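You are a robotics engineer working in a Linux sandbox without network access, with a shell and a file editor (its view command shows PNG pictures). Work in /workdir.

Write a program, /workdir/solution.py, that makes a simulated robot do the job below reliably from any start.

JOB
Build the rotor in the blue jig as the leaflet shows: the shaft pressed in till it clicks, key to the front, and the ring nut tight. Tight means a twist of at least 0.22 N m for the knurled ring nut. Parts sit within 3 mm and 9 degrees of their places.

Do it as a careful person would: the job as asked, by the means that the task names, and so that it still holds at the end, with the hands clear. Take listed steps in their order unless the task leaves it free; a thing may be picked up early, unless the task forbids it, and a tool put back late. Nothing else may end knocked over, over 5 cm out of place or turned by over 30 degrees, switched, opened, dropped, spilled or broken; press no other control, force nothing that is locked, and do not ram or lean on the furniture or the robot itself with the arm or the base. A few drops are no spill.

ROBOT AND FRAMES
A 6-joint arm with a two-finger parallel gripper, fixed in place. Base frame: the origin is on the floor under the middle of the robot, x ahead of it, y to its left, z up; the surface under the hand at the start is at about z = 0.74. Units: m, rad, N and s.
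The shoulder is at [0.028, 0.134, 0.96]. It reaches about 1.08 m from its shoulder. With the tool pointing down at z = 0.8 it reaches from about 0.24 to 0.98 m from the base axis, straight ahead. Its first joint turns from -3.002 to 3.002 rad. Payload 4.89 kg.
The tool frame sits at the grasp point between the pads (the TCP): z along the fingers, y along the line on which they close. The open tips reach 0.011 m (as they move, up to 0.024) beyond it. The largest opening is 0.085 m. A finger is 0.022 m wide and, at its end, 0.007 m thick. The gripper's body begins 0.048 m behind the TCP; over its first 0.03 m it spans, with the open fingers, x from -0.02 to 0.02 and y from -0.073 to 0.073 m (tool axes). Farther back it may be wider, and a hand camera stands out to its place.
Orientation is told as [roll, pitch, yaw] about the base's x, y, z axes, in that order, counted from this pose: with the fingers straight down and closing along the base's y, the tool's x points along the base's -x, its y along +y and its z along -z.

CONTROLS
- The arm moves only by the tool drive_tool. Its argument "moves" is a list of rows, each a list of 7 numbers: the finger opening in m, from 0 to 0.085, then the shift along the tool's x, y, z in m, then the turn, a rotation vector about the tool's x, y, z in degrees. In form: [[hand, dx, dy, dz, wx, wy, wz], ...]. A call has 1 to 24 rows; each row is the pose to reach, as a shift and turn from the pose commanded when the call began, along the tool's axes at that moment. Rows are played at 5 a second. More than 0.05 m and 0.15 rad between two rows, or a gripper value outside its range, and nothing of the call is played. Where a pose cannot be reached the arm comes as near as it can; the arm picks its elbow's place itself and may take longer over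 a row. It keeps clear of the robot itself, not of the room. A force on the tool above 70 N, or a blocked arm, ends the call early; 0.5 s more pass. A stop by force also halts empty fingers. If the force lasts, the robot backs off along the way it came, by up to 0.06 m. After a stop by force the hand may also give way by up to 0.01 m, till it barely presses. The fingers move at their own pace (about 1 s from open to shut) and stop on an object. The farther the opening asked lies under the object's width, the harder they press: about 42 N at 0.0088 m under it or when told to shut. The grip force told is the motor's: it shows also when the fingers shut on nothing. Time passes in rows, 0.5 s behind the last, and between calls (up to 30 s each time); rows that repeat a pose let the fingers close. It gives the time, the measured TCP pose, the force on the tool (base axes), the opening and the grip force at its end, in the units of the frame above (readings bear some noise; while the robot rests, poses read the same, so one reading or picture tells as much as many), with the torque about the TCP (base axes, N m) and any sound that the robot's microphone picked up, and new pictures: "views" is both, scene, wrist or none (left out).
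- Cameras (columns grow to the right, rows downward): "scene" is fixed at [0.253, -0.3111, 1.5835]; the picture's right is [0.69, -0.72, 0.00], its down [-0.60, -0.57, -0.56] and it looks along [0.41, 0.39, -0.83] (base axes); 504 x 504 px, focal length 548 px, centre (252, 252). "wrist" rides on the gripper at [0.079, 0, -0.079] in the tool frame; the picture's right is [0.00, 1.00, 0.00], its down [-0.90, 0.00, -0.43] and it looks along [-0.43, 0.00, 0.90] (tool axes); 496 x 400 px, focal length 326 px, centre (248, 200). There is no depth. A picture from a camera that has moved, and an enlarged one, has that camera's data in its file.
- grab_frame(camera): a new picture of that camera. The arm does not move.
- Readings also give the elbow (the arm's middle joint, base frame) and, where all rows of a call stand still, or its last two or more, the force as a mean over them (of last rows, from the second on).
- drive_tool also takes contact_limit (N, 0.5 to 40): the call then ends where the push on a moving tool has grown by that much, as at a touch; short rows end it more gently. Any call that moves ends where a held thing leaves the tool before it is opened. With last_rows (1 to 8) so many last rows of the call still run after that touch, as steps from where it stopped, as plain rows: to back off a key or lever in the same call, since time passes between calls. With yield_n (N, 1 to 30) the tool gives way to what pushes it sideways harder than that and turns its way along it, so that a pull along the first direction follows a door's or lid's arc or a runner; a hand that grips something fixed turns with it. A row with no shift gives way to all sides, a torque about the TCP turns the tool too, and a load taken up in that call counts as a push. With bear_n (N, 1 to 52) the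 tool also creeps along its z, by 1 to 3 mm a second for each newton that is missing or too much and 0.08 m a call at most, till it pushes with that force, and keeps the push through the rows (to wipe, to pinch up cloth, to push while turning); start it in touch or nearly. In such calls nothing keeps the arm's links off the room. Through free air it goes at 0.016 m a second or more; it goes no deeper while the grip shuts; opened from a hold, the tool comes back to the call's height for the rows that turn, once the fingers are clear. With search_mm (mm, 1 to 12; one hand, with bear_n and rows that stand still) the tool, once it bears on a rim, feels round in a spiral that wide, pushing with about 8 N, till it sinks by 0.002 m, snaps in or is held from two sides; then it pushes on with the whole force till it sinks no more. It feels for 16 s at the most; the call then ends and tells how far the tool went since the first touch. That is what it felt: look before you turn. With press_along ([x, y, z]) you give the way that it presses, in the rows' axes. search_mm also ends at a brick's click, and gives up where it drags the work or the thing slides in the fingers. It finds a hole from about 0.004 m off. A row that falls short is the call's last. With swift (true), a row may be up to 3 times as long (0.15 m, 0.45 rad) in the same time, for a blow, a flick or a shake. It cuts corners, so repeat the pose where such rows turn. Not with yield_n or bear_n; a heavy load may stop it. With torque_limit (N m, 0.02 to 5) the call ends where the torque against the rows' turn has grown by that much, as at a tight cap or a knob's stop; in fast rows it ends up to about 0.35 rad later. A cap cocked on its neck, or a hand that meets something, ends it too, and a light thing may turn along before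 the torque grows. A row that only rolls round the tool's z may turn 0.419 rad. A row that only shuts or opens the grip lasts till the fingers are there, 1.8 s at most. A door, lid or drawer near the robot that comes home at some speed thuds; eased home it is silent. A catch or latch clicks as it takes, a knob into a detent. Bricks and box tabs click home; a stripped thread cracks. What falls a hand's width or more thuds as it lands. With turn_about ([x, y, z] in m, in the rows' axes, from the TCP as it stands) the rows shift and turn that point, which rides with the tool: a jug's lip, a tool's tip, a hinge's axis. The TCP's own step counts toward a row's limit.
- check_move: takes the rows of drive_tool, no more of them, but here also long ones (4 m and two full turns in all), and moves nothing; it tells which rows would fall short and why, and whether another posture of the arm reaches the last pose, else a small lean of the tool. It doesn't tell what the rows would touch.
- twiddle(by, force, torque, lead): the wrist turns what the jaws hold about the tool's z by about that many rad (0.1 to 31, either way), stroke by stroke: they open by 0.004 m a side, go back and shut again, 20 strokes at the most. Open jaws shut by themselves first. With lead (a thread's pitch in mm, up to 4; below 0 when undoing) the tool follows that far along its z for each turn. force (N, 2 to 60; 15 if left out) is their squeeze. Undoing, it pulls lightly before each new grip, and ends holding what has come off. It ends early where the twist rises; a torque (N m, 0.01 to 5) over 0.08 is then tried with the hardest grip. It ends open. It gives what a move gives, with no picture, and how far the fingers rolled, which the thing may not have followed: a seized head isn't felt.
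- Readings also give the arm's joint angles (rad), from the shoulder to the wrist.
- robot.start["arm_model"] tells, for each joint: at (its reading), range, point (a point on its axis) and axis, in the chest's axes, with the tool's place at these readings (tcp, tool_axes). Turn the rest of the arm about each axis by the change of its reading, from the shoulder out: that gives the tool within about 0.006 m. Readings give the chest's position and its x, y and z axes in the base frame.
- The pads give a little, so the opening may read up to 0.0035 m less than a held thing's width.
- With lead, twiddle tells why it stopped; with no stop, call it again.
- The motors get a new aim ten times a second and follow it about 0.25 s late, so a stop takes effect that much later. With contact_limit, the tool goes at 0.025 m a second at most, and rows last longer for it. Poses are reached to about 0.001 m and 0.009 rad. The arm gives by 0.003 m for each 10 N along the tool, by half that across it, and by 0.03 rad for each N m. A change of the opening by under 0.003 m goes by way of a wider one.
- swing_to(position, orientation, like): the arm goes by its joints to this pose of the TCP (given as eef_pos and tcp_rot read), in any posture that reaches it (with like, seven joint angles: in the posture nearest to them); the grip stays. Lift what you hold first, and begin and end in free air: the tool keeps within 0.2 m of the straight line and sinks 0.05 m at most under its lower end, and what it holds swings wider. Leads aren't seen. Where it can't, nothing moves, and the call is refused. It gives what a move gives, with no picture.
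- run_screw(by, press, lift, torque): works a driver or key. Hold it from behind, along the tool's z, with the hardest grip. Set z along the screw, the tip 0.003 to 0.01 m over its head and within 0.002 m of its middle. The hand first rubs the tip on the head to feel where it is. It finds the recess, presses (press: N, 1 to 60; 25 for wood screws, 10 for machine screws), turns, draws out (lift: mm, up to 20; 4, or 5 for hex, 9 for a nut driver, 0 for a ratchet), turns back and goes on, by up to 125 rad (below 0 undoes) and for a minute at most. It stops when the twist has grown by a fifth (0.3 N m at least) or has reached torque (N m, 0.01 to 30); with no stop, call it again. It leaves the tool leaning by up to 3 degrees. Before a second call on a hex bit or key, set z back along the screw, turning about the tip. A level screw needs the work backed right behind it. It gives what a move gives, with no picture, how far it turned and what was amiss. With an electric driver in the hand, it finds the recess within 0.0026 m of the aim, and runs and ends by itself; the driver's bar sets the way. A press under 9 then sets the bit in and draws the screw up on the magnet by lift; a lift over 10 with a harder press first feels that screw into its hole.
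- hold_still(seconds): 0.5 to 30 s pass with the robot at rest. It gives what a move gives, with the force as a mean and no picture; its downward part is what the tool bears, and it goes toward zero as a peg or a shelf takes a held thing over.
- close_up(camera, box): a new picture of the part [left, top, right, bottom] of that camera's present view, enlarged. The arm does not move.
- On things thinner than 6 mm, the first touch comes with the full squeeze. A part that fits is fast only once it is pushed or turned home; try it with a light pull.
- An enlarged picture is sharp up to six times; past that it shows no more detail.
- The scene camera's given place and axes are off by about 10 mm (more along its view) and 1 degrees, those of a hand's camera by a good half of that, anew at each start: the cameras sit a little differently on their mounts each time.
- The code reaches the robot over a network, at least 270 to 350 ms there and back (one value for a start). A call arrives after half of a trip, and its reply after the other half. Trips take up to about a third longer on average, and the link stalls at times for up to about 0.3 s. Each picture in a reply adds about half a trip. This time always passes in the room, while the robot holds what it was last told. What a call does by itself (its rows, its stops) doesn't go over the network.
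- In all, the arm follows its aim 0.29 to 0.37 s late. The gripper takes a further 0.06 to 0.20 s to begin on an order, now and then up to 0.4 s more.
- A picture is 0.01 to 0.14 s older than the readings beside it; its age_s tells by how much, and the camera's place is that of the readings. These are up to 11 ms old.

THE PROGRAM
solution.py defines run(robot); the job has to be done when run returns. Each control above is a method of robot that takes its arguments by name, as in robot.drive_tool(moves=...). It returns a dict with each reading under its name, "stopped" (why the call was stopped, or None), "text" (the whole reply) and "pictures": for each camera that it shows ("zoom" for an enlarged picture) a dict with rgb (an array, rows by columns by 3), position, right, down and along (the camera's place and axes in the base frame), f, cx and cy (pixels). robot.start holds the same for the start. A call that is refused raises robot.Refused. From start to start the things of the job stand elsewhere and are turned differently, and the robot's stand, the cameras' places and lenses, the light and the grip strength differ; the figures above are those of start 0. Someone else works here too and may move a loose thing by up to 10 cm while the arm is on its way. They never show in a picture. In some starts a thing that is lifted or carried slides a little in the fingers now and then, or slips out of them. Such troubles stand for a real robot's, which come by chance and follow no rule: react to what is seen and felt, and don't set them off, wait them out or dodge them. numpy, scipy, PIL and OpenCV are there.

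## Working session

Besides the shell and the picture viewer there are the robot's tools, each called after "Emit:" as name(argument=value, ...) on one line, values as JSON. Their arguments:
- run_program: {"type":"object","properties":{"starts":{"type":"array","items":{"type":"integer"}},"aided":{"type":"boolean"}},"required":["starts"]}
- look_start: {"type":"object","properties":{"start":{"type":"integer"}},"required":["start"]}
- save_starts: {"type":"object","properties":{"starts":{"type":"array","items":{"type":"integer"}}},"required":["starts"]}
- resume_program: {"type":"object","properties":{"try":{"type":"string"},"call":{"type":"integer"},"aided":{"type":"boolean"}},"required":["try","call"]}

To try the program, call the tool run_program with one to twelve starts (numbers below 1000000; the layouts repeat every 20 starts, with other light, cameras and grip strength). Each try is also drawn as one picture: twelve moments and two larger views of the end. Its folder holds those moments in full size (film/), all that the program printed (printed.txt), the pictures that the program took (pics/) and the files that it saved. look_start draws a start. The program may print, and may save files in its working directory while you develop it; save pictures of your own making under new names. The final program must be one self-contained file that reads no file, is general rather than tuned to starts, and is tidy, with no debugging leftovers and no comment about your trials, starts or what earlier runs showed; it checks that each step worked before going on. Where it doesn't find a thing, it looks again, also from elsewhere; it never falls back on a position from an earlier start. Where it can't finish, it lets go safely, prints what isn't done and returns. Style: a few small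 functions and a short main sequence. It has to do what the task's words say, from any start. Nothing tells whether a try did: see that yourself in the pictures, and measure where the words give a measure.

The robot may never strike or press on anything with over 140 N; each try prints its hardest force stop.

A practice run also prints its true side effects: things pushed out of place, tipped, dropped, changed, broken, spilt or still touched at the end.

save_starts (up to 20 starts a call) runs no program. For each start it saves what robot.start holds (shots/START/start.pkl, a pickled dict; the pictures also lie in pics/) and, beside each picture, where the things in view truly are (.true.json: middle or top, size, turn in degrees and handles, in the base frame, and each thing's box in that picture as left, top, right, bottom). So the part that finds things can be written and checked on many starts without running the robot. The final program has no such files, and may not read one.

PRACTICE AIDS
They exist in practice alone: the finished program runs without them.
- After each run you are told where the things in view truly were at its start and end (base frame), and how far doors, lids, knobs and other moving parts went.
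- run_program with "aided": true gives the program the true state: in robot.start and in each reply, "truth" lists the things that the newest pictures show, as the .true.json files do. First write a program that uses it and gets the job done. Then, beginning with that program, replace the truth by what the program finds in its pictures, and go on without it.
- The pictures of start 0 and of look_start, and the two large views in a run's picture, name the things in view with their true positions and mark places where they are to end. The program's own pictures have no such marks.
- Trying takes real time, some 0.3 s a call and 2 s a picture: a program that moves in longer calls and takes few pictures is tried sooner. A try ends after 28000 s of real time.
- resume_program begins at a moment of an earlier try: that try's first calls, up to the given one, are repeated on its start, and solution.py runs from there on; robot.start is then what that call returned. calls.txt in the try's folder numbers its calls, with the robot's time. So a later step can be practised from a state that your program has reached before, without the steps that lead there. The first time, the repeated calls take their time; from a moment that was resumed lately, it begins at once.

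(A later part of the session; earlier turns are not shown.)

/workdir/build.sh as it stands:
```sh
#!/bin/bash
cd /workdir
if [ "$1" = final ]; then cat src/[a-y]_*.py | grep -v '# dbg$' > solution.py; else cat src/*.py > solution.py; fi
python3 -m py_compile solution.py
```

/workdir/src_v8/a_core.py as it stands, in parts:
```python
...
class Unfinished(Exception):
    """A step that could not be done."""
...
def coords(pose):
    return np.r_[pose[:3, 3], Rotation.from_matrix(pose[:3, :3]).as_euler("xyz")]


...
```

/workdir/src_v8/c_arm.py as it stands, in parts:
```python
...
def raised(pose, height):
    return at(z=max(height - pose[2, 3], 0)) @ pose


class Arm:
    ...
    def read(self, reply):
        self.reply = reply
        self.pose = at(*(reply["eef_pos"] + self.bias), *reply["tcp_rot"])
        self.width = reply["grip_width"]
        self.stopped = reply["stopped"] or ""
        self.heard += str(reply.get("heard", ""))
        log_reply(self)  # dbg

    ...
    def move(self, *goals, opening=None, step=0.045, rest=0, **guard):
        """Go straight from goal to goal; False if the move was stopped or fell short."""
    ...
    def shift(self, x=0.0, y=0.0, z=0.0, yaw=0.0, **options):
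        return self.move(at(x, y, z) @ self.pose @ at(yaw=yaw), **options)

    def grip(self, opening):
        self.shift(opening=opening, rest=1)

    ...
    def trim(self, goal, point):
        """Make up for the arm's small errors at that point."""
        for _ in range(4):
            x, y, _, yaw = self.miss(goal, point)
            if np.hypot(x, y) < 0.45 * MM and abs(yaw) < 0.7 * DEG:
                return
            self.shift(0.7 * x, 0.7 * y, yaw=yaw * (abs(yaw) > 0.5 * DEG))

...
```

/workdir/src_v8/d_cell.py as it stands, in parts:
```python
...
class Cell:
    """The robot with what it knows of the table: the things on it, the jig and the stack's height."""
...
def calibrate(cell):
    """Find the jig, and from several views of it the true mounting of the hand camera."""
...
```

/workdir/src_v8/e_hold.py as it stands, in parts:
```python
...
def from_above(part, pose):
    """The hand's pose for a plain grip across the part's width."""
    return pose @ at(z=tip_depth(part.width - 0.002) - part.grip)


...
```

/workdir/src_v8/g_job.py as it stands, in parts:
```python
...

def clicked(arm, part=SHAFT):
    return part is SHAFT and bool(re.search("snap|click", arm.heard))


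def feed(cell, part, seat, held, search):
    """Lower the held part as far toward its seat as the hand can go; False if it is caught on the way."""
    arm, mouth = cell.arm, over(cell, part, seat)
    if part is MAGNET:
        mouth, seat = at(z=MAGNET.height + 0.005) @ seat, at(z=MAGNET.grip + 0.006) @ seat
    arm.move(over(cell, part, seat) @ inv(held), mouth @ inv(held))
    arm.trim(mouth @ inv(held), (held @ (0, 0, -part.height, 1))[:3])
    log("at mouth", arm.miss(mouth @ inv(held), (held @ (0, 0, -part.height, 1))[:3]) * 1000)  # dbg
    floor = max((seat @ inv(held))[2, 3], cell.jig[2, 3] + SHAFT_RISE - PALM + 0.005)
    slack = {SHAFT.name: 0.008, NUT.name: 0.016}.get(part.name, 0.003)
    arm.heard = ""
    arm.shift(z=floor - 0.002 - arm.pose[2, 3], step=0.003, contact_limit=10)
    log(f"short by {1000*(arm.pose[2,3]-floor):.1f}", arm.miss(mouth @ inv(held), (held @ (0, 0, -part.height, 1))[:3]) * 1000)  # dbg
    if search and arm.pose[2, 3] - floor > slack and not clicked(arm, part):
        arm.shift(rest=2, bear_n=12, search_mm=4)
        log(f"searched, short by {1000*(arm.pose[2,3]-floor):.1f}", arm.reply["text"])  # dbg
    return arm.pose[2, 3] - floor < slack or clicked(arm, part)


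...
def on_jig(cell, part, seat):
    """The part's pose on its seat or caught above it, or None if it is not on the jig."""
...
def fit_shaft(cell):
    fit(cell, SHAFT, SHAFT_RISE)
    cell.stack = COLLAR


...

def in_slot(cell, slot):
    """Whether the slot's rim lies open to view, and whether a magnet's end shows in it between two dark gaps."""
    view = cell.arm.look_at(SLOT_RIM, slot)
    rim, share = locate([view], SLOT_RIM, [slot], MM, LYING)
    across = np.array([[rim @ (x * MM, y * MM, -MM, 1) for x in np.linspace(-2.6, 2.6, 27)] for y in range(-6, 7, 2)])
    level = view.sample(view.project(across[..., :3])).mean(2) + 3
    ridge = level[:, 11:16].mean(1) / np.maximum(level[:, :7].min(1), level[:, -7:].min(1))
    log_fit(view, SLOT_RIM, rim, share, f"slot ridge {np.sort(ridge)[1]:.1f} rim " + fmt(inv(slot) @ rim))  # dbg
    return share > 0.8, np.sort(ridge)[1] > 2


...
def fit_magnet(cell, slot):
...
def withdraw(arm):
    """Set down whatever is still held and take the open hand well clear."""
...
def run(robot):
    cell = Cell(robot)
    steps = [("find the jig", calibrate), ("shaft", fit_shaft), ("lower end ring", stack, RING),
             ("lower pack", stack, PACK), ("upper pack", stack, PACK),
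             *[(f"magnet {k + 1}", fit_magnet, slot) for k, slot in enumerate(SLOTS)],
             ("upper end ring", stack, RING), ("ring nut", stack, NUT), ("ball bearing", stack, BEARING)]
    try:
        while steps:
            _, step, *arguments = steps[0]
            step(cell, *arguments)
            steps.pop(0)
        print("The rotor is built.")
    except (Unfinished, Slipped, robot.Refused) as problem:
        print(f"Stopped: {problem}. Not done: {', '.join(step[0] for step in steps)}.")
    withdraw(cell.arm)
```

Emit:
resume_program(try="031_start80", call=261, aided=true)

```text
start 80: the program ran to its end; ended at 565 s after 25 calls; force stops 0; side effects: none; picture: runs/033_start80/film.png
truly, at the start (base frame, m): end ring middle [0.645, 0.215, 0.744], turned -46.0 degrees; lamination pack middle [0.555, 0.045, 0.749], turned -112.0 degrees; lamination pack middle [0.601, 0.34, 0.749], turned 101.0 degrees; end ring middle [0.594, -0.064, 0.744], turned 15.0 degrees; magnet block middle [0.74, -0.108, 0.761], turned -90.0 degrees; magnet block middle [0.74, -0.153, 0.761], turned -90.0 degrees; magnet block middle [0.74, -0.198, 0.761], turned -90.0 degrees; magnet block middle [0.74, -0.243, 0.761], turned -90.0 degrees; ball bearing middle [0.659, -0.254, 0.744], turned 132.0 degrees; rotor shaft middle [0.76, 0.21, 0.803], turned -50.0 degrees; knurled ring nut middle [0.512, -0.181, 0.746], turned 84.0 degrees
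truly, at the end (base frame, m): end ring middle [0.68, 0.04, 0.788], turned -88.0 degrees; lamination pack middle [0.561, 0.055, 0.749], turned -111.0 degrees; lamination pack middle [0.452, 0.355, 0.749], turned -166.0 degrees; end ring middle [0.594, -0.064, 0.744], turned 15.0 degrees; magnet block middle [0.74, -0.108, 0.761], turned -90.0 degrees; magnet block middle [0.74, -0.153, 0.761], turned -90.0 degrees; magnet block middle [0.74, -0.198, 0.761], turned -90.0 degrees; magnet block middle [0.74, -0.243, 0.761], turned -90.0 degrees; ball bearing middle [0.659, -0.254, 0.744], turned 132.0 degrees; rotor shaft middle [0.68, 0.04, 0.814], turned -90.0 degrees; knurled ring nut middle [0.512, -0.181, 0.746], turned 84.0 degrees
t 524.7 [(84.0, 0.746)] [(84.0, 0.746)]
t 527.5 yaw -137.1 Mz -0.01 w 0.0 g 16.0 nut [(84.0, 0.746)] 
t 529.3 yaw -141.2 Mz -0.01 w 0.0 g 16.2 nut [(84.0, 0.746)] 
t 530.9 yaw -144.9 Mz 0.03 w 0.0 g 16.2 nut [(84.0, 0.746)] 
t 532.6 yaw -149.3 Mz 0.01 w 0.0 g 16.6 nut [(84.0, 0.746)] 
t 534.3 yaw -152.9 Mz 0.01 w 0.0 g 16.2 nut [(84.0, 0.746)] 
t 536.0 yaw -157.3 Mz -0.01 w 0.0 g 16.5 nut [(84.0, 0.746)] 
t 537.7 yaw -161.1 Mz 0.01 w 0.0 g 16.2 nut [(84.0, 0.746)] 
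t 539.4 yaw -165.0 Mz 0.02 w 0.0 g 16.8 nut [(84.0, 0.746)] 
t 541.0 yaw -169.2 Mz 0.01 w 0.0 g 16.1 nut [(84.0, 0.746)] 
t 542.7 yaw -173.1 Mz -0.02 w 0.0 g 16.0 nut [(84.0, 0.746)] 
t 544.4 yaw -177.1 Mz 0.0 w 0.0 g 16.7 nut [(84.0, 0.746)] 
t 546.1 yaw 179.0 Mz 0.03 w 0.0 g 16.0 nut [(84.0, 0.746)] 
t 547.9 yaw 174.8 Mz 0.01 w 0.0 g 16.2 nut [(84.0, 0.746)] 
t 549.6 yaw 170.8 Mz -0.03 w 0.0 g 16.1 nut [(84.0, 0.746)] 
t 551.2 yaw 166.7 Mz -0.01 w 0.0 g 15.7 nut [(84.0, 0.746)] 
t 552.9 yaw 163.0 Mz 0.02 w 0.0 g 16.0 nut [(84.0, 0.746)] 
t 554.6 yaw 159.1 Mz -0.02 w 0.0 g 15.9 nut [(84.0, 0.746)] 
t 556.3 yaw 154.9 Mz 0.0 w 0.0 g 16.1 nut [(84.0, 0.746)] 
t 558.0 yaw 151.0 Mz 0.0 w 0.0 g 16.1 nut [(84.0, 0.746)] 
t 559.7 yaw 147.0 Mz -0.03 w 0.0 g 16.6 nut [(84.0, 0.746)] 
t 561.4 yaw 142.8 Mz -0.01 w 0.0 g 16.5 nut [(84.0, 0.746)] 
t 563.0 yaw 139.2 Mz 0.0 w 0.0 g 16.1 nut [(84.0, 0.746)] 
t 564.7 yaw 135.2 Mz -0.02 w 0.0 g 16.5 nut [(84.0, 0.746)]
```

```bash
cd /workdir && python3 - <<'EOF'
import glob,re
import numpy as np
res={}
for f in sorted(glob.glob('runs/0[23]*_start*/log.txt')):
    s=int(re.search(r'start(\d+)',f).group(1))
    t=open(f).read()
    g=[float(m.group(2)) for m in re.finditer(r'w=(3[34]\.\d) g=([\d.]+)',t) if float(m.group(2))>5]
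    w=re.findall(r'^wring (\{.*?\}) (\w+) (\S+)',t,re.M)
    if g: res[s]=(round(float(np.median(g)),1),[(('L' if 'limit' in a else 'f')+b[0],c) for a,b,c in w][-7:])
for s,(g,w) in sorted(res.items(),key=lambda kv:kv[1][0]): print(s,g,' '.join(f'{a}{c}' for a,c in w))
EOF
```

```text
19 19.7 LT-0.16 fF0.24 fF0.2 fF0.22 fF0.28 fF0.13 fF0.19
67 19.8 LT-0.1 fF0.09 fF0.07 fF0.13 fF0.16 fF0.15 fF0.16
80 19.9 LT-0.3 fF0.25 fF0.17 fF0.16 fF0.12 fF0.13 fF0.08
9 20.8 LT-0.22 fF0.27 fF0.25 fF0.26 fF0.23 fF0.19 fF0.24
30 20.8 LT-0.13 fF0.23 fF0.18 fF0.19 fF0.17 fF0.24 fF0.23
38 20.9 LT-0.18 fF0.2 fF0.21 fF0.18 fF0.21 fF0.2 fF0.24
34 21.8 LT-0.22 fF0.18 fF0.13 fF0.26 fF0.31 fF0.19 fF0.22
73 21.8 LT-0.15 fF0.18 fF0.13 fF0.12 fF0.13 fF0.17 fF0.24
70 22.8 LT-0.17 fF0.32 fF0.15 fF0.16 fF0.14 fF0.23 fF0.2
46 22.9 LT-0.19 fF0.17 fF0.24 fF0.28 fF0.35 fF0.29 fF0.28
36 23.6 LT-0.1 fF0.14 fF0.15 fF0.22 fF0.2 fF0.26 fF0.25
62 23.6 LT-0.19 fF0.18 fF0.19 fF0.0 fF0.14 fF0.12 fF0.2
55 23.7 LT-0.3 fF0.22 fF0.27 fF0.3 fF0.33 fF0.29 fF0.3
60 23.7 LT-0.1 fF0.18 fF0.25 fF0.28 fF0.35 fF0.26 fF0.34
17 23.8 
47 23.8 LT-0.22 fF0.23 fF0.25 fF0.31 fF0.34 fF0.32 fF0.27
3 23.8 LT-0.18 fF0.13 fF0.17 fF0.22 fF0.24 fF0.33 fF0.31
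66 23.8 LT-0.07 fF0.25 fF0.24 fF0.28 fF0.32 fF0.3 fF0.29
32 23.9 LT-0.14 fF0.25 fF0.25 fF0.27 fF0.26 fF0.23 fF0.22
40 24.8 LT-0.17 fF0.18 fF0.26 fF0.24 fF0.24 fF0.27 fF0.26
13 25.8 LT-0.16 fF0.32 fF0.28 fF0.24 fF0.24 fF0.21 fF0.21
29 26.9 LF0.0 LF0.02 LT-0.14 LT-0.12 fT0.4
31 27.7 LT-0.32 fF0.28 fF0.23 fF0.23 fF0.26 fF0.32 fF0.27
21 27.8 
24 27.8 LT-0.3 fF0.22 fF0.24 fF0.25 fF0.21 fF0.19 fF0.18
75 27.8 LT-0.16 fF0.3 fF0.3 fF0.25 fF0.24 fF0.27 fF0.23
44 28.7 LT-0.15 fF0.33 fF0.24 fF0.23 fF0.22 fF0.19 fF0.24
65 28.7 LT-0.23 fF0.23 fF0.25 fF0.3 fF0.26 fF0.35 fF0.29
71 28.8 LT-0.04 fF0.23 fF0.25 fF0.24 fF0.19 fF0.23 fF0.23
14 29.6 
2 29.8 LT-0.18 fF0.27 fF0.3 fF0.32 fF0.31 fF0.25 fF0.24
33 29.9 LF0.02 LF0.05 LT-0.01 LT-0.05 fF0.28 fF0.28 fT0.38
41 30.7 LF0.0 LT-0.12 LT-0.06 fF0.35 fF0.28 fF0.31 fT0.36
59 30.7 LF-0.02 LF0.01 LT-0.23 LT-0.26 fF0.26 fT0.37
11 30.7 LT-0.09 fF0.28 fF0.24 fF0.26 fF0.21 fF0.2 fF0.28
53 30.8 LF0.0 LF0.05 LT-0.13 LT-0.22 fF0.35 fT0.44
54 31.9 LF0.04 LF0.01 LT-0.22 LT-0.15 fT0.42
1 32.6 
39 32.7 LF0.03 LF0.05 LT-0.16 LT-0.29 fT0.43
50 32.8 LF0.01 LF0.01 LT-0.28 LT-0.22 fT0.37
72 32.8 LF0.02 LF0.06 LT-0.2 LT-0.24 fF0.32 fT0.46
16 32.9 LF0.05 LF0.02 LT-0.19 LT-0.14 fT0.42
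4 33.5 
68 33.8 LT-0.2 fF0.35 fF0.32 fF0.34 fF0.31 fF0.25 fF0.32
43 33.9 LT-0.43 LT-0.45 fF0.33 fF0.28 fF0.27 fF0.3 fT0.4
8 34.7 LF0.03 LF0.05 LT-0.18 LT-0.4 fT0.37
26 34.8 LF0.04 LF0.04 LT-0.17 LT-0.04 fT0.4
45 34.8 LF0.06 LF0.0 LT-0.19 LT-0.25 fF0.26 fF0.35 fT0.36
57 34.8 LF0.03 LF0.02 LT-0.18 LT-0.38 fT0.41
64 34.8 LT-0.32 fF0.26 fF0.27 fF0.3 fF0.33 fF0.34 fT0.4
37 35.8 LF0.01 LF0.04 LT-0.17 LT-0.01 fT0.4
5 35.8 LT-0.29 fF0.22 fF0.28 fF0.29 fF0.33 fF0.32 fF0.34
77 35.9 LF0.02 LF0.0 LT-0.46 LT-0.48 fT0.42
28 36.6 LF0.03 LF0.01 LT-0.29 LT-0.44 fT0.38
15 36.8 LT-0.22 fF0.26 fF0.2 fF0.31 fF0.31 fF0.35 fF0.32
42 38.4 LF0.03 LF0.03 LT-0.33 LT-0.33 fF0.32 fT0.52
56 38.7 LF0.01 LF0.03 LT-0.15 LT-0.29 fT0.48
74 38.7 LF0.04 LF0.03 LT-0.44 LT-0.43 fT0.44
49 38.8 LT-0.45 fF0.33 fF0.3 fF0.3 fF0.3 fF0.26 fF0.29
52 38.8 LF-0.01 LF0.04 LT-0.12 LT-0.19 fF0.35 fT0.43
51 39.8 LF0.04 LF0.03 LT-0.35 LT-0.39 fT0.4
58 39.8 LF0.07 LF0.05 LT-0.42 LT-0.42 fT0.41
61 39.9 LF0.05 LF0.0 LT-0.43 LT-0.42 fF0.35 fT0.44
12 39.9 LF-0.02 LF0.0 LT-0.52 LT-0.43 fT0.39
79 39.9 LF0.02 LF0.03 LT-0.12 LT-0.5 fT0.47
18 40.8 LF0.05 LF0.05 LT-0.28 LT-0.27 fT0.41
69 41.7 LF0.02 LF0.0 LT-0.56 LT-0.47 fT0.46
76 41.7 LF0.04 LF0.04 LT-0.24 LT-0.27 fT0.5
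27 41.8 LF0.05 LF-0.01 LT-0.19 LT-0.18 fT0.41
0 41.8 
48 41.9 LF0.03 LF0.03 LT-0.23 LT-0.12 fT0.37
35 42.7 LF0.01 LF0.02 LT-0.57 LT-0.4 fT0.48
25 42.8 LT-0.29 fF0.26 fF0.25 fF0.27 fF0.35 fF0.35 fT0.39
63 43.9 LF0.03 LF0.07 LT-0.42 LT-0.39 fT0.4
10 44.7 
```

```bash
cd /workdir && python3 - <<'EOF'
import glob,re
import numpy as np
rows=[]
for f in sorted(glob.glob('runs/0[23]*_start*/log.txt')):
    t=open(f).read()
    m=re.findall(r'seated lamination pack \[([^\]]*)\]: \[([^\]]*)\] share (\S+)',t)
    v=[(np.array(a.split(','),float),np.array(b.split(','),float),float(s)) for a,b,s in m]
    v=[(a,b) for a,b,s in v if s>0.6 and abs(a[2])<3]
    lo=[a for a,b in v if b[2]<818]; up=[a for a,b in v if b[2]>818]
    if lo and up: rows.append((f.split('/')[1],lo[-1][5],up[-1][5],lo[-1][0],lo[-1][1],up[-1][0],up[-1][1]))
a=np.array([r[1:] for r in rows])
print(len(a)); print('lower',np.sort(a[:,0])); print('upper',np.sort(a[:,1])); print('diff',np.sort(a[:,0]-a[:,1]))
print(a[:,2:].std(0))
EOF
grep -n -A14 "held lamination pack" runs/031_start78/log.txt | cut -c1-190 | head -40
```

```text
100
lower [-5.1 -3.  -2.5 -1.8 -1.8 -1.5 -1.4 -1.2 -1.  -0.9 -0.9 -0.9 -0.9 -0.9
 -0.8 -0.8 -0.8 -0.7 -0.7 -0.6 -0.6 -0.6 -0.5 -0.5 -0.4 -0.4 -0.4 -0.3
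 -0.3 -0.3 -0.2 -0.2 -0.2 -0.2 -0.1 -0.1 -0.1 -0.1 -0.1 -0.1 -0.1 -0.1
 -0.1 -0.1  0.  -0.   0.   0.   0.   0.   0.   0.  -0.   0.1  0.1  0.1
  0.1  0.1  0.2  0.2  0.2  0.2  0.2  0.2  0.2  0.2  0.2  0.2  0.2  0.3
  0.3  0.3  0.3  0.3  0.3  0.3  0.3  0.3  0.5  0.6  0.6  0.6  0.7  0.7
  0.8  0.9  0.9  0.9  0.9  1.2  1.2  1.3  1.5  1.5  1.8  1.9  1.9  2.1
  2.3  2.7]
upper [-0.4 -0.4 -0.4 -0.3 -0.3 -0.3 -0.2 -0.2 -0.2 -0.2 -0.2 -0.2 -0.2 -0.2
 -0.1 -0.1 -0.1 -0.1 -0.1 -0.1 -0.1 -0.1 -0.1 -0.1 -0.1 -0.1 -0.1 -0.1
 -0.1 -0.1 -0.1 -0.1  0.   0.   0.   0.  -0.  -0.   0.  -0.   0.   0.
  0.   0.  -0.  -0.   0.  -0.  -0.   0.   0.   0.   0.   0.   0.   0.
  0.1  0.1  0.1  0.1  0.1  0.1  0.1  0.1  0.1  0.1  0.1  0.1  0.1  0.1
  0.1  0.1  0.1  0.1  0.1  0.1  0.2  0.2  0.2  0.2  0.2  0.2  0.2  0.2
  0.2  0.2  0.2  0.2  0.3  0.3  0.3  0.3  0.3  0.3  0.3  0.3  0.3  0.3
  0.4  0.4]
diff [-5.1 -3.  -2.6 -1.9 -1.7 -1.3 -1.1 -1.1 -1.1 -1.1 -1.1 -1.1 -1.  -0.9
 -0.9 -0.9 -0.8 -0.8 -0.8 -0.7 -0.7 -0.6 -0.6 -0.5 -0.5 -0.5 -0.5 -0.5
 -0.4 -0.4 -0.4 -0.3 -0.3 -0.3 -0.2 -0.2 -0.2 -0.2 -0.2 -0.1 -0.1 -0.1
 -0.1 -0.1 -0.1 -0.1 -0.1 -0.1  0.   0.   0.   0.   0.   0.   0.1  0.1
  0.1  0.1  0.1  0.1  0.1  0.1  0.1  0.2  0.2  0.2  0.2  0.2  0.2  0.3
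  0.3  0.3  0.3  0.3  0.3  0.4  0.4  0.4  0.4  0.5  0.5  0.7  0.8  0.9
  0.9  0.9  0.9  1.   1.1  1.3  1.3  1.4  1.5  1.6  1.8  1.8  2.   2.
  2.2  2.7]
[0.18405162 0.19279782 0.23890375 0.20183161]
84:fit022 held lamination pack [-0.4, 0.2, -4.5, 0.1, -0.2, 92.6] was [-0.2, 0.0, -4.8, 0.1, -0.1, 92.6]: [630.1, 40.7, 895.4, 0.2, -0.2, -180.0] share 0.96
85-   t=173.1 [629.6, 41.6, 897.0, -0.3, -0.2, 87.9] F[-0.4, 1.6, -2.1] M[0.0, 0.03, 0.02] w=58.2 g=23.8  
86-   t=174.2 [630.3, 40.9, 897.1, -0.3, -0.2, 87.9] F[-0.6, -0.3, -2.6] M[-0.01, 0.0, 0.01] w=58.2 g=24.7  
87-at mouth [ 0.11 -0.15  0.36 -6.68]
88-   t=177.9 [629.7, 41.1, 857.5, -0.3, -0.2, 87.9] F[1.5, -0.2, -1.7] M[-0.03, 0.0, 0.02] w=58.2 g=24.7  
89-   t=181.3 [630.5, 40.4, 823.1, -0.3, -0.1, 87.9] F[1.0, -4.9, -1.4] M[-0.04, -0.06, -0.03] w=58.2 g=24.5  
90-short by -2.8 [-0.08  0.39 74.36 -6.68]
91-   t=183.6 [630.5, 40.3, 823.1, -0.3, -0.2, 87.9] F[-0.1, 0.1, 0.0] M[0.0, -0.02, -0.02] w=70.4 g=0.1  
92-   t=188.3 [629.5, 40.8, 914.7, -0.1, 0.1, -0.1] F[-0.5, -1.3, -0.7] M[-0.03, 0.01, -0.01] w=70.4 g=0.1  
93-fit023 seated lamination pack [0.2, 0.4, 0.8, -0.0, 0.0, -5.1]: [630.1, 40.1, 810.7, -0.0, -0.0, 175.0] share 0.97
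94-   t=192.8 [590.1, -100.7, 916.4, 0.1, 0.0, -49.8] F[0.2, 0.5, 0.8] M[0.05, 0.0, 0.03] w=85.3 g=0.0  
95-   t=198.3 [588.7, -100.8, 913.7, 0.3, 0.0, 49.7] F[0.3, -0.3, 0.6] M[0.04, 0.01, -0.02] w=85.3 g=0.1  
96-fit024 inspect lamination pack level=True posture 0 of [0.35, 0.31]: [584.5, -101.1, 758.0, 0.0, 0.0, -2.6] share 0.35
97-fit025 inspect lamination pack level=False posture 1 of [0.35, 0.31, 0.0, 0.4]: [588.4, -109.6, 793.4, 4.2, -26.3, 95.9] share 0.40
98-   t=210.7 [523.0, 410.8, 915.8, 0.3, -0.3, -50.0] F[-0.2, -0.2, -0.2] M[0.02, -0.02, -0.01] w=85.3 g=0.2  
--
107:fit028 held lamination pack [-2.6, 0.2, -5.8, 0.1, -0.3, -136.9] was [-2.5, 0.0, -6.2, 0.0, -0.3, -136.4]: [630.7, 41.7, 893.7, 0.2, -0.0, 179.6] share 0.94
108-   t=232.6 [631.7, 38.8, 898.6, 0.1, -0.3, -43.1] F[0.1, 0.6, -3.5] M[-0.01, -0.01, -0.03] w=58.1 g=24.4  
109-at mouth [ 0.3  -0.19  0.16  1.94]
110-   t=238.2 [632.1, 38.5, 834.3, 0.1, -0.3, -43.1] F[-0.4, -0.7, 2.5] M[0.03, 0.03, 0.02] w=58.1 g=24.5  
111-short by 0.6 [-0.1   0.11 64.46  1.94]
112-   t=240.4 [632.0, 38.5, 834.3, 0.1, -0.3, -43.1] F[-0.6, -0.3, -0.4] M[0.06, 0.0, 0.01] w=70.6 g=0.1  
113-   t=243.8 [630.0, 39.8, 913.5, 0.0, 0.0, 0.2] F[-0.3, -0.1, 0.6] M[0.01, -0.02, 0.02] w=70.6 g=0.0  
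114-fit029 seated lamination pack [0.3, -0.1, 0.8, -0.0, -0.0, -0.0]: [630.0, 40.5, 828.6, -0.0, -0.0, -179.9] share 0.99
115-   t=247.3 [693.7, -173.5, 913.4, 0.0, 0.0, 0.2] F[0.4, 0.0, -0.9] M[0.0, 0.0, 0.01] w=84.9 g=0.1  
116-tray stripes 4 min 82 med 244
117-fit030 find magnet: [690.6, -242.1, 779.0, 0.0, 0.0, 89.6] share 1.00
118-grip [690.6, -242.1, 789.2, 0.0, 0.0, 90.0] clearance 0.001
119-   t=252.8 [687.7, -242.5, 815.4, 0.0, -0.1, 89.7] F[-0.6, -0.4, -0.4] M[0.0, 0.01, -0.01] w=30.3 g=0.0  
120-fit031 near magnet: [690.5, -242.1, 779.0, 0.0, -0.0, 90.2] share 1.00
121-   t=255.8 [690.3, -242.0, 790.0, 0.0, -0.2, 90.2] F[0.5, 0.1, -0.5] M[0.0, -0.01, -0.01] w=30.3 g=0.1  
```

```bash
cd /workdir && python3 - <<'EOF'
p='src/g_job.py'
s=open(p).read()
s=s.replace('''def clicked(arm, part=SHAFT):''','''def lowest(cell):
    """The hand's height at which its palm still clears the shaft."""
    return cell.jig[2, 3] + SHAFT_RISE - PALM + 0.005


def clicked(arm, part=SHAFT):''')
s=s.replace('''cell.jig[2, 3] + SHAFT_RISE - PALM + 0.005)
    slack''','''lowest(cell))
    slack''')
s=s.replace('''def in_slot(cell, slot):''','''def stack_pack(cell):
    """Stack a pack and turn it square within its key's play, so that the slots of both packs line up."""
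    stack(cell, PACK)
    arm, seat = cell.arm, cell.jig @ at(z=cell.stack)
    hand = raised(from_above(PACK, at(*seat[:3, 3])), lowest(cell) - 0.002)
    for _ in range(3):
        turn = coords(inv(cell.top) @ seat)[5]
        if abs(turn) < 2 * DEG:
            return
        log("square", turn / DEG)  # dbg
        arm.move(hand, opening=PACK.width + PLAY, step=0.005, contact_limit=8)
        arm.trim(hand, (0, 0, 0))
        arm.grip(0)
        arm.shift(yaw=turn, rest=1)
        arm.grip(PACK.width + PLAY)
        arm.move(raised(hand, TRAVEL))
        cell.top = on_jig(cell, PACK, seat)
        if cell.top is None:
            raise Unfinished("a lamination pack does not sit in its place")


def in_slot(cell, slot):''')
s=s.replace('''("lower pack", stack, PACK), ("upper pack", stack, PACK),''','''("lower pack", stack_pack), ("upper pack", stack_pack),''')
open(p,'w').write(s)
EOF
cat > harness/square.py <<'EOF'


_stack = stack
def stack(cell, part):
    _stack(cell, part)
    if part is PACK:
        arm, seat = cell.arm, cell.jig @ at(z=cell.stack)
        sign = 1 if (int(cell.jig[1, 3] * 1000) + int(cell.stack * 1000 / 18)) % 2 else -1
        hand = raised(from_above(PACK, at(*seat[:3, 3])), lowest(cell) - 0.002)
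        arm.move(hand, opening=PACK.width + PLAY, step=0.005, contact_limit=8)
        arm.grip(0); arm.shift(yaw=sign * 7 * DEG, rest=1); arm.grip(PACK.width + PLAY)
        arm.move(raised(hand, TRAVEL))
        cell.top = on_jig(cell, PACK, seat)


def run(robot):
    cell = Cell(robot)
    calibrate(cell); fit_shaft(cell); stack(cell, RING); stack_pack(cell); stack_pack(cell)
    for slot in SLOTS[:2]:
        fit_magnet(cell, slot)
    print("ok")
    withdraw(cell.arm)
EOF
./build.sh && cat harness/square.py >> solution.py && grep -n "lowest" solution.py
```

```text
1014:def lowest(cell):
1031:    floor = max((seat @ inv(held))[2, 3], lowest(cell))
1174:    hand = raised(from_above(PACK, at(*seat[:3, 3])), lowest(cell) - 0.002)
1305:        hand = raised(from_above(PACK, at(*seat[:3, 3])), lowest(cell) - 0.002)
```

Emit:
run_program(starts=[78,67,69,74], aided=true)

```text
start 78: the program ran to its end; ended at 379 s after 165 calls; force stops 0; side effects: none; picture: runs/034_start78/film.png
truly, at the start (base frame, m): end ring middle [0.537, 0.178, 0.744], turned -79.0 degrees; lamination pack middle [0.528, 0.411, 0.749], turned -7.0 degrees; lamination pack middle [0.483, 0.038, 0.749], turned 98.0 degrees; end ring middle [0.586, -0.104, 0.744], turned 88.0 degrees; magnet block middle [0.69, -0.107, 0.761], turned -90.0 degrees; magnet block middle [0.69, -0.152, 0.761], turned -90.0 degrees; magnet block middle [0.69, -0.197, 0.761], turned -90.0 degrees; magnet block middle [0.69, -0.242, 0.761], turned -90.0 degrees; ball bearing middle [0.763, -0.118, 0.744], turned 15.0 degrees; rotor shaft middle [0.71, 0.21, 0.803], turned -50.0 degrees; knurled ring nut middle [0.532, -0.22, 0.746], turned 77.0 degrees
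truly, at the end (base frame, m): end ring middle [0.63, 0.04, 0.788], turned -90.0 degrees; lamination pack middle [0.63, 0.04, 0.819], turned -90.0 degrees; lamination pack middle [0.63, 0.04, 0.801], turned -89.0 degrees; end ring middle [0.586, -0.104, 0.744], turned 88.0 degrees; magnet block middle [0.69, -0.107, 0.761], turned -90.0 degrees; magnet block middle [0.69, -0.152, 0.761], turned -90.0 degrees; magnet block middle [0.645, 0.026, 0.81], turned -45.0 degrees; magnet block middle [0.645, 0.055, 0.81], turned -134.0 degrees; ball bearing middle [0.763, -0.118, 0.744], turned 15.0 degrees; rotor shaft middle [0.63, 0.04, 0.814], turned -90.0 degrees; knurled ring nut middle [0.532, -0.22, 0.746], turned 77.0 degrees; leaflet middle [0.94, -0.028, 0.873], turned -85.0 degrees
ok

start 67: the program ran to its end; ended at 365 s after 169 calls; force stops 0; side effects: none; picture: runs/034_start67/film.png
truly, at the start (base frame, m): end ring middle [0.65, 0.192, 0.744], turned -59.0 degrees; lamination pack middle [0.71, 0.354, 0.749], turned -134.0 degrees; lamination pack middle [0.801, -0.013, 0.749], turned 78.0 degrees; end ring middle [0.587, -0.113, 0.744], turned 156.0 degrees; magnet block middle [0.74, -0.157, 0.761], turned -90.0 degrees; magnet block middle [0.74, -0.202, 0.761], turned -90.0 degrees; magnet block middle [0.74, -0.247, 0.761], turned -90.0 degrees; magnet block middle [0.74, -0.292, 0.761], turned -90.0 degrees; ball bearing middle [0.512, -0.159, 0.744], turned 134.0 degrees; rotor shaft middle [0.76, 0.16, 0.803], turned -50.0 degrees; knurled ring nut middle [0.619, -0.276, 0.746], turned 52.0 degrees
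truly, at the end (base frame, m): end ring middle [0.65, 0.192, 0.744], turned -59.0 degrees; lamination pack middle [0.68, -0.01, 0.819], turned -90.0 degrees; lamination pack middle [0.68, -0.01, 0.801], turned -90.0 degrees; end ring middle [0.68, -0.01, 0.788], turned -91.0 degrees; magnet block middle [0.74, -0.157, 0.761], turned -90.0 degrees; magnet block middle [0.74, -0.202, 0.761], turned -90.0 degrees; magnet block middle [0.695, -0.025, 0.81], turned -45.0 degrees; magnet block middle [0.695, 0.005, 0.81], turned -134.0 degrees; ball bearing middle [0.512, -0.159, 0.744], turned 134.0 degrees; rotor shaft middle [0.68, -0.01, 0.814], turned -90.0 degrees; knurled ring nut middle [0.619, -0.276, 0.746], turned 52.0 degrees; leaflet middle [0.993, 0.045, 0.873], turned -86.0 degrees
ok

start 69: the program ran to its end; ended at 318 s after 151 calls; force stops 0; side effects: none; picture: runs/034_start69/film.png
truly, at the start (base frame, m): end ring middle [0.611, 0.18, 0.744], turned -46.0 degrees; lamination pack middle [0.441, -0.082, 0.749], turned -160.0 degrees; lamination pack middle [0.851, 0.327, 0.749], turned 175.0 degrees; end ring middle [0.48, 0.034, 0.744], turned 175.0 degrees; magnet block middle [0.69, -0.158, 0.761], turned -90.0 degrees; magnet block middle [0.69, -0.203, 0.761], turned -90.0 degrees; magnet block middle [0.69, -0.248, 0.761], turned -90.0 degrees; magnet block middle [0.69, -0.293, 0.761], turned -90.0 degrees; ball bearing middle [0.573, -0.115, 0.744], turned 41.0 degrees; rotor shaft middle [0.71, 0.16, 0.803], turned -50.0 degrees; knurled ring nut middle [0.614, -0.248, 0.746], turned 129.0 degrees; leaflet middle [0.91, 0.033, 0.873], turned -93.0 degrees
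truly, at the end (base frame, m): end ring middle [0.611, 0.18, 0.744], turned -46.0 degrees; lamination pack middle [0.63, -0.01, 0.801], turned -90.0 degrees; lamination pack middle [0.63, -0.01, 0.819], turned -89.0 degrees; end ring middle [0.63, -0.01, 0.788], turned -89.0 degrees; magnet block middle [0.69, -0.158, 0.761], turned -90.0 degrees; magnet block middle [0.69, -0.203, 0.761], turned -90.0 degrees; magnet block middle [0.645, -0.025, 0.81], turned -44.0 degrees; magnet block middle [0.645, 0.005, 0.81], turned -135.0 degrees; ball bearing middle [0.573, -0.115, 0.744], turned 41.0 degrees; rotor shaft middle [0.63, -0.01, 0.814], turned -90.0 degrees; knurled ring nut middle [0.614, -0.248, 0.746], turned 129.0 degrees; leaflet middle [0.91, 0.033, 0.873], turned -93.0 degrees
ok

start 74: the program ran to its end; ended at 351 s after 164 calls; force stops 0; side effects: none; picture: runs/034_start74/film.png
truly, at the start (base frame, m): end ring middle [0.56, 0.025, 0.744], turned 37.0 degrees; lamination pack middle [0.736, 0.313, 0.749], turned 146.0 degrees; lamination pack middle [0.739, 0.166, 0.749], turned 80.0 degrees; end ring middle [0.65, -0.147, 0.744], turned -124.0 degrees; magnet block middle [0.79, -0.157, 0.761], turned -90.0 degrees; magnet block middle [0.79, -0.202, 0.761], turned -90.0 degrees; magnet block middle [0.79, -0.247, 0.761], turned -90.0 degrees; magnet block middle [0.79, -0.292, 0.761], turned -90.0 degrees; ball bearing middle [0.681, -0.41, 0.744], turned -138.0 degrees; rotor shaft middle [0.81, 0.16, 0.803], turned -50.0 degrees; knurled ring nut middle [0.668, -0.247, 0.746], turned -96.0 degrees
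truly, at the end (base frame, m): end ring middle [0.56, 0.025, 0.744], turned 37.0 degrees; lamination pack middle [0.73, -0.01, 0.819], turned -90.0 degrees; lamination pack middle [0.73, -0.01, 0.801], turned -90.0 degrees; end ring middle [0.73, -0.01, 0.788], turned -89.0 degrees; magnet block middle [0.79, -0.157, 0.761], turned -90.0 degrees; magnet block middle [0.79, -0.202, 0.761], turned -90.0 degrees; magnet block middle [0.745, -0.025, 0.81], turned -45.0 degrees; magnet block middle [0.745, 0.005, 0.81], turned -135.0 degrees; ball bearing middle [0.681, -0.41, 0.744], turned -138.0 degrees; rotor shaft middle [0.73, -0.01, 0.814], turned -90.0 degrees; knurled ring nut middle [0.668, -0.247, 0.746], turned -96.0 degrees; leaflet middle [1.014, -0.127, 0.873], turned -97.0 degrees
ok
```

```bash
cd /workdir && for d in runs/034_start*; do echo == $d; grep -E "^square|seated lamination" $d/log.txt | sed -E 's/: \[.*share/ share/' | cut -c1-150; done; grep -A8 "^square" runs/034_start78/log.txt | cut -c1-130 | head -24
```

```text
== runs/034_start67
fit020 seated lamination pack [0.3, -0.2, 1.0, -0.0, -0.0, -0.1] share 0.98 TRUE [680.0, -9.0, 801.0] top 810 yaw -90.0 tilt 0
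fit021 seated lamination pack [0.3, 0.3, 1.0, -0.0, 0.0, -5.1] share 0.95 TRUE [680.0, -10.0, 801.0] top 810 yaw -95.0 tilt 0
square 5.1006877971552465
fit022 seated lamination pack [0.2, -0.1, 0.9, -0.0, -0.0, 0.1] share 0.98 TRUE [680.0, -10.0, 801.0] top 810 yaw -90.0 tilt 0
fit025 seated lamination pack [-1.7, 0.0, 0.7, 0.0, 0.0, -1.8] share 0.17 TRUE [680.0, -10.0, 801.0] top 810 yaw -90.0 tilt 0
fit026 seated lamination pack [1.7, 0.2, -6.1, -11.3, -9.5, -2.7] share 0.31 TRUE [680.0, -10.0, 801.0] top 810 yaw -90.0 tilt 0
fit030 seated lamination pack [-0.1, 0.0, 0.8, -0.0, -0.0, 0.1] share 0.96 TRUE [680.0, -10.0, 819.0] top 828 yaw -90.0 tilt 0
fit031 seated lamination pack [0.4, -0.2, 0.9, -0.0, -0.0, 5.4] share 0.95 TRUE [680.0, -9.0, 819.0] top 828 yaw -84.0 tilt 0
square -5.42862098743798
fit032 seated lamination pack [0.3, -0.1, 0.8, -0.0, -0.0, 0.1] share 0.96 TRUE [680.0, -9.0, 819.0] top 828 yaw -90.0 tilt 0
== runs/034_start69
fit020 seated lamination pack [0.2, 0.3, 0.7, -0.0, 0.0, -1.3] share 0.96 TRUE [630.0, -10.0, 801.0] top 810 yaw -91.0 tilt 0
fit021 seated lamination pack [0.5, -0.5, 0.7, 0.0, -0.0, 5.3] share 0.94 TRUE [630.0, -10.0, 801.0] top 810 yaw -85.0 tilt 0
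square -5.3295041131111
fit022 seated lamination pack [0.4, -0.4, 0.5, -0.0, -0.0, 0.1] share 0.95 TRUE [630.0, -10.0, 801.0] top 810 yaw -90.0 tilt 0
fit026 seated lamination pack [0.6, 0.1, 0.7, -0.0, -0.0, -0.0] share 0.93 TRUE [630.0, -10.0, 819.0] top 828 yaw -90.0 tilt 0
fit027 seated lamination pack [0.1, 0.2, 0.5, -0.0, -0.0, -5.2] share 0.91 TRUE [630.0, -10.0, 819.0] top 828 yaw -95.0 tilt 0
square 5.202809526610062
fit028 seated lamination pack [0.1, -0.1, 0.5, -0.0, -0.0, -0.0] share 0.94 TRUE [630.0, -10.0, 819.0] top 828 yaw -90.0 tilt 0
== runs/034_start74
fit020 seated lamination pack [0.2, -0.4, 0.7, -0.0, -0.0, 0.3] share 0.96 TRUE [730.0, -10.0, 801.0] top 810 yaw -90.0 tilt 0
fit021 seated lamination pack [0.2, -0.3, 0.8, 0.0, 0.0, 5.4] share 0.93 TRUE [730.0, -9.0, 801.0] top 810 yaw -85.0 tilt 0
square -5.443411986490838
fit022 seated lamination pack [0.4, -0.4, 0.7, -0.0, -0.0, 0.0] share 0.97 TRUE [730.0, -9.0, 801.0] top 810 yaw -90.0 tilt 0
fit026 seated lamination pack [0.2, -0.3, 0.5, -0.0, -0.0, -0.0] share 0.98 TRUE [730.0, -10.0, 819.0] top 828 yaw -90.0 tilt 0
fit027 seated lamination pack [0.0, 0.4, 0.4, -0.0, -0.0, -5.3] share 0.94 TRUE [730.0, -10.0, 819.0] top 828 yaw -95.0 tilt 0
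square 5.263361883185954
fit028 seated lamination pack [-0.2, 0.1, 0.5, 0.0, -0.0, -0.1] share 0.97 TRUE [730.0, -10.0, 819.0] top 828 yaw -90.0 tilt 0
== runs/034_start78
fit022 seated lamination pack [0.3, 0.3, 0.7, -0.0, -0.0, -2.4] share 0.98 TRUE [630.0, 40.0, 801.0] top 810 yaw -92.0 tilt 0
fit023 seated lamination pack [0.1, -0.4, 0.9, 0.0, -0.0, 4.3] share 0.99 TRUE [630.0, 40.0, 801.0] top 810 yaw -86.0 tilt 0
square -4.308838793027202
fit024 seated lamination pack [0.2, -0.1, 1.0, -0.0, -0.0, 0.4] share 1.00 TRUE [630.0, 40.0, 801.0] top 810 yaw -90.0 tilt 0
fit030 seated lamination pack [0.0, 0.0, 0.6, -0.0, -0.0, 0.1] share 0.99 TRUE [630.0, 40.0, 819.0] top 828 yaw -90.0 tilt 0
fit031 seated lamination pack [0.3, 0.4, 0.5, -0.0, 0.0, -5.3] share 0.98 TRUE [630.0, 40.0, 819.0] top 828 yaw -95.0 tilt 0
square 5.329498853134059
fit032 seated lamination pack [0.0, -0.1, 0.8, -0.0, -0.0, 0.1] share 1.00 TRUE [630.0, 40.0, 819.0] top 828 yaw -90.0 tilt 0
square -4.308838793027202
   t=212.1 [630.9, 42.3, 822.8, 0.1, 0.4, 0.1] F[-0.6, -0.5, -0.1] M[-0.01, -0.03, 0.0] w=70.3 g=0.0  
   t=213.3 [631.1, 40.8, 821.8, 0.1, 0.3, 0.1] F[0.0, 0.5, -0.5] M[0.02, 0.03, 0.03] w=70.3 g=0.1  
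   t=214.6 [630.9, 40.8, 822.9, 0.1, 0.3, 0.1] F[-0.4, -0.5, -1.4] M[0.0, 0.01, -0.03] w=70.3 g=0.1  
   t=215.8 [630.5, 40.0, 822.7, 0.1, 0.3, 0.1] F[0.5, -0.1, 0.7] M[-0.01, -0.02, 0.02] w=70.3 g=0.2  
   t=217.0 [630.5, 40.1, 822.7, 0.1, 0.3, 0.1] F[0.6, -0.4, 0.4] M[-0.03, 0.03, 0.01] w=70.3 g=0.1  
   t=219.5 [630.0, 40.3, 822.9, 0.0, 0.3, 0.1] F[0.2, -0.3, -0.8] M[0.0, -0.01, 0.0] w=57.8 g=24.6  
   t=220.9 [630.0, 40.3, 822.9, 0.0, 0.3, -4.0] F[0.3, 0.5, 0.5] M[0.01, 0.02, -0.02] w=57.8 g=24.8  
   t=222.7 [629.5, 40.3, 823.0, 0.0, 0.3, -4.0] F[-0.3, 0.6, 0.4] M[0.01, 0.03, 0.02] w=70.2 g=0.1  
--
square 5.329498853134059
   t=296.6 [631.1, 40.4, 834.5, -0.1, -0.1, -0.0] F[0.1, -1.1, -0.9] M[-0.02, 0.01, 0.03] w=70.3 g=0.0  
   t=297.8 [629.8, 39.8, 834.4, 0.0, -0.1, 0.0] F[-0.4, 1.6, 0.3] M[0.0, 0.02, 0.01] w=70.3 g=0.0  
   t=299.0 [629.8, 39.9, 834.4, 0.0, -0.1, 0.0] F[-0.3, 0.0, -0.3] M[0.02, 0.0, -0.02] w=70.3 g=0.0  
   t=300.2 [629.9, 40.0, 835.6, 0.0, -0.1, 0.0] F[0.5, 0.3, -0.1] M[0.01, 0.01, -0.02] w=70.3 g=0.0  
   t=301.4 [630.4, 40.8, 835.4, 0.0, -0.1, 0.0] F[0.6, -1.0, -0.2] M[0.0, -0.01, -0.01] w=70.3 g=0.1  
   t=303.9 [629.6, 39.9, 836.1, -0.2, -0.1, 0.0] F[-0.3, -3.7, 2.3] M[-0.11, 0.05, -0.02] w=57.5 g=24.8  
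   t=305.4 [629.6, 40.4, 836.1, -0.3, 0.0, 5.2] F[-2.4, -2.2, 2.5] M[0.01, 0.0, -0.06] w=57.5 g=24.5  
   t=307.7 [629.6, 40.3, 836.1, -0.2, -0.1, 5.2] F[-0.8, 0.7, -0.3] M[-0.03, 0.01, 0.03] w=70.5 g=0.1  
```

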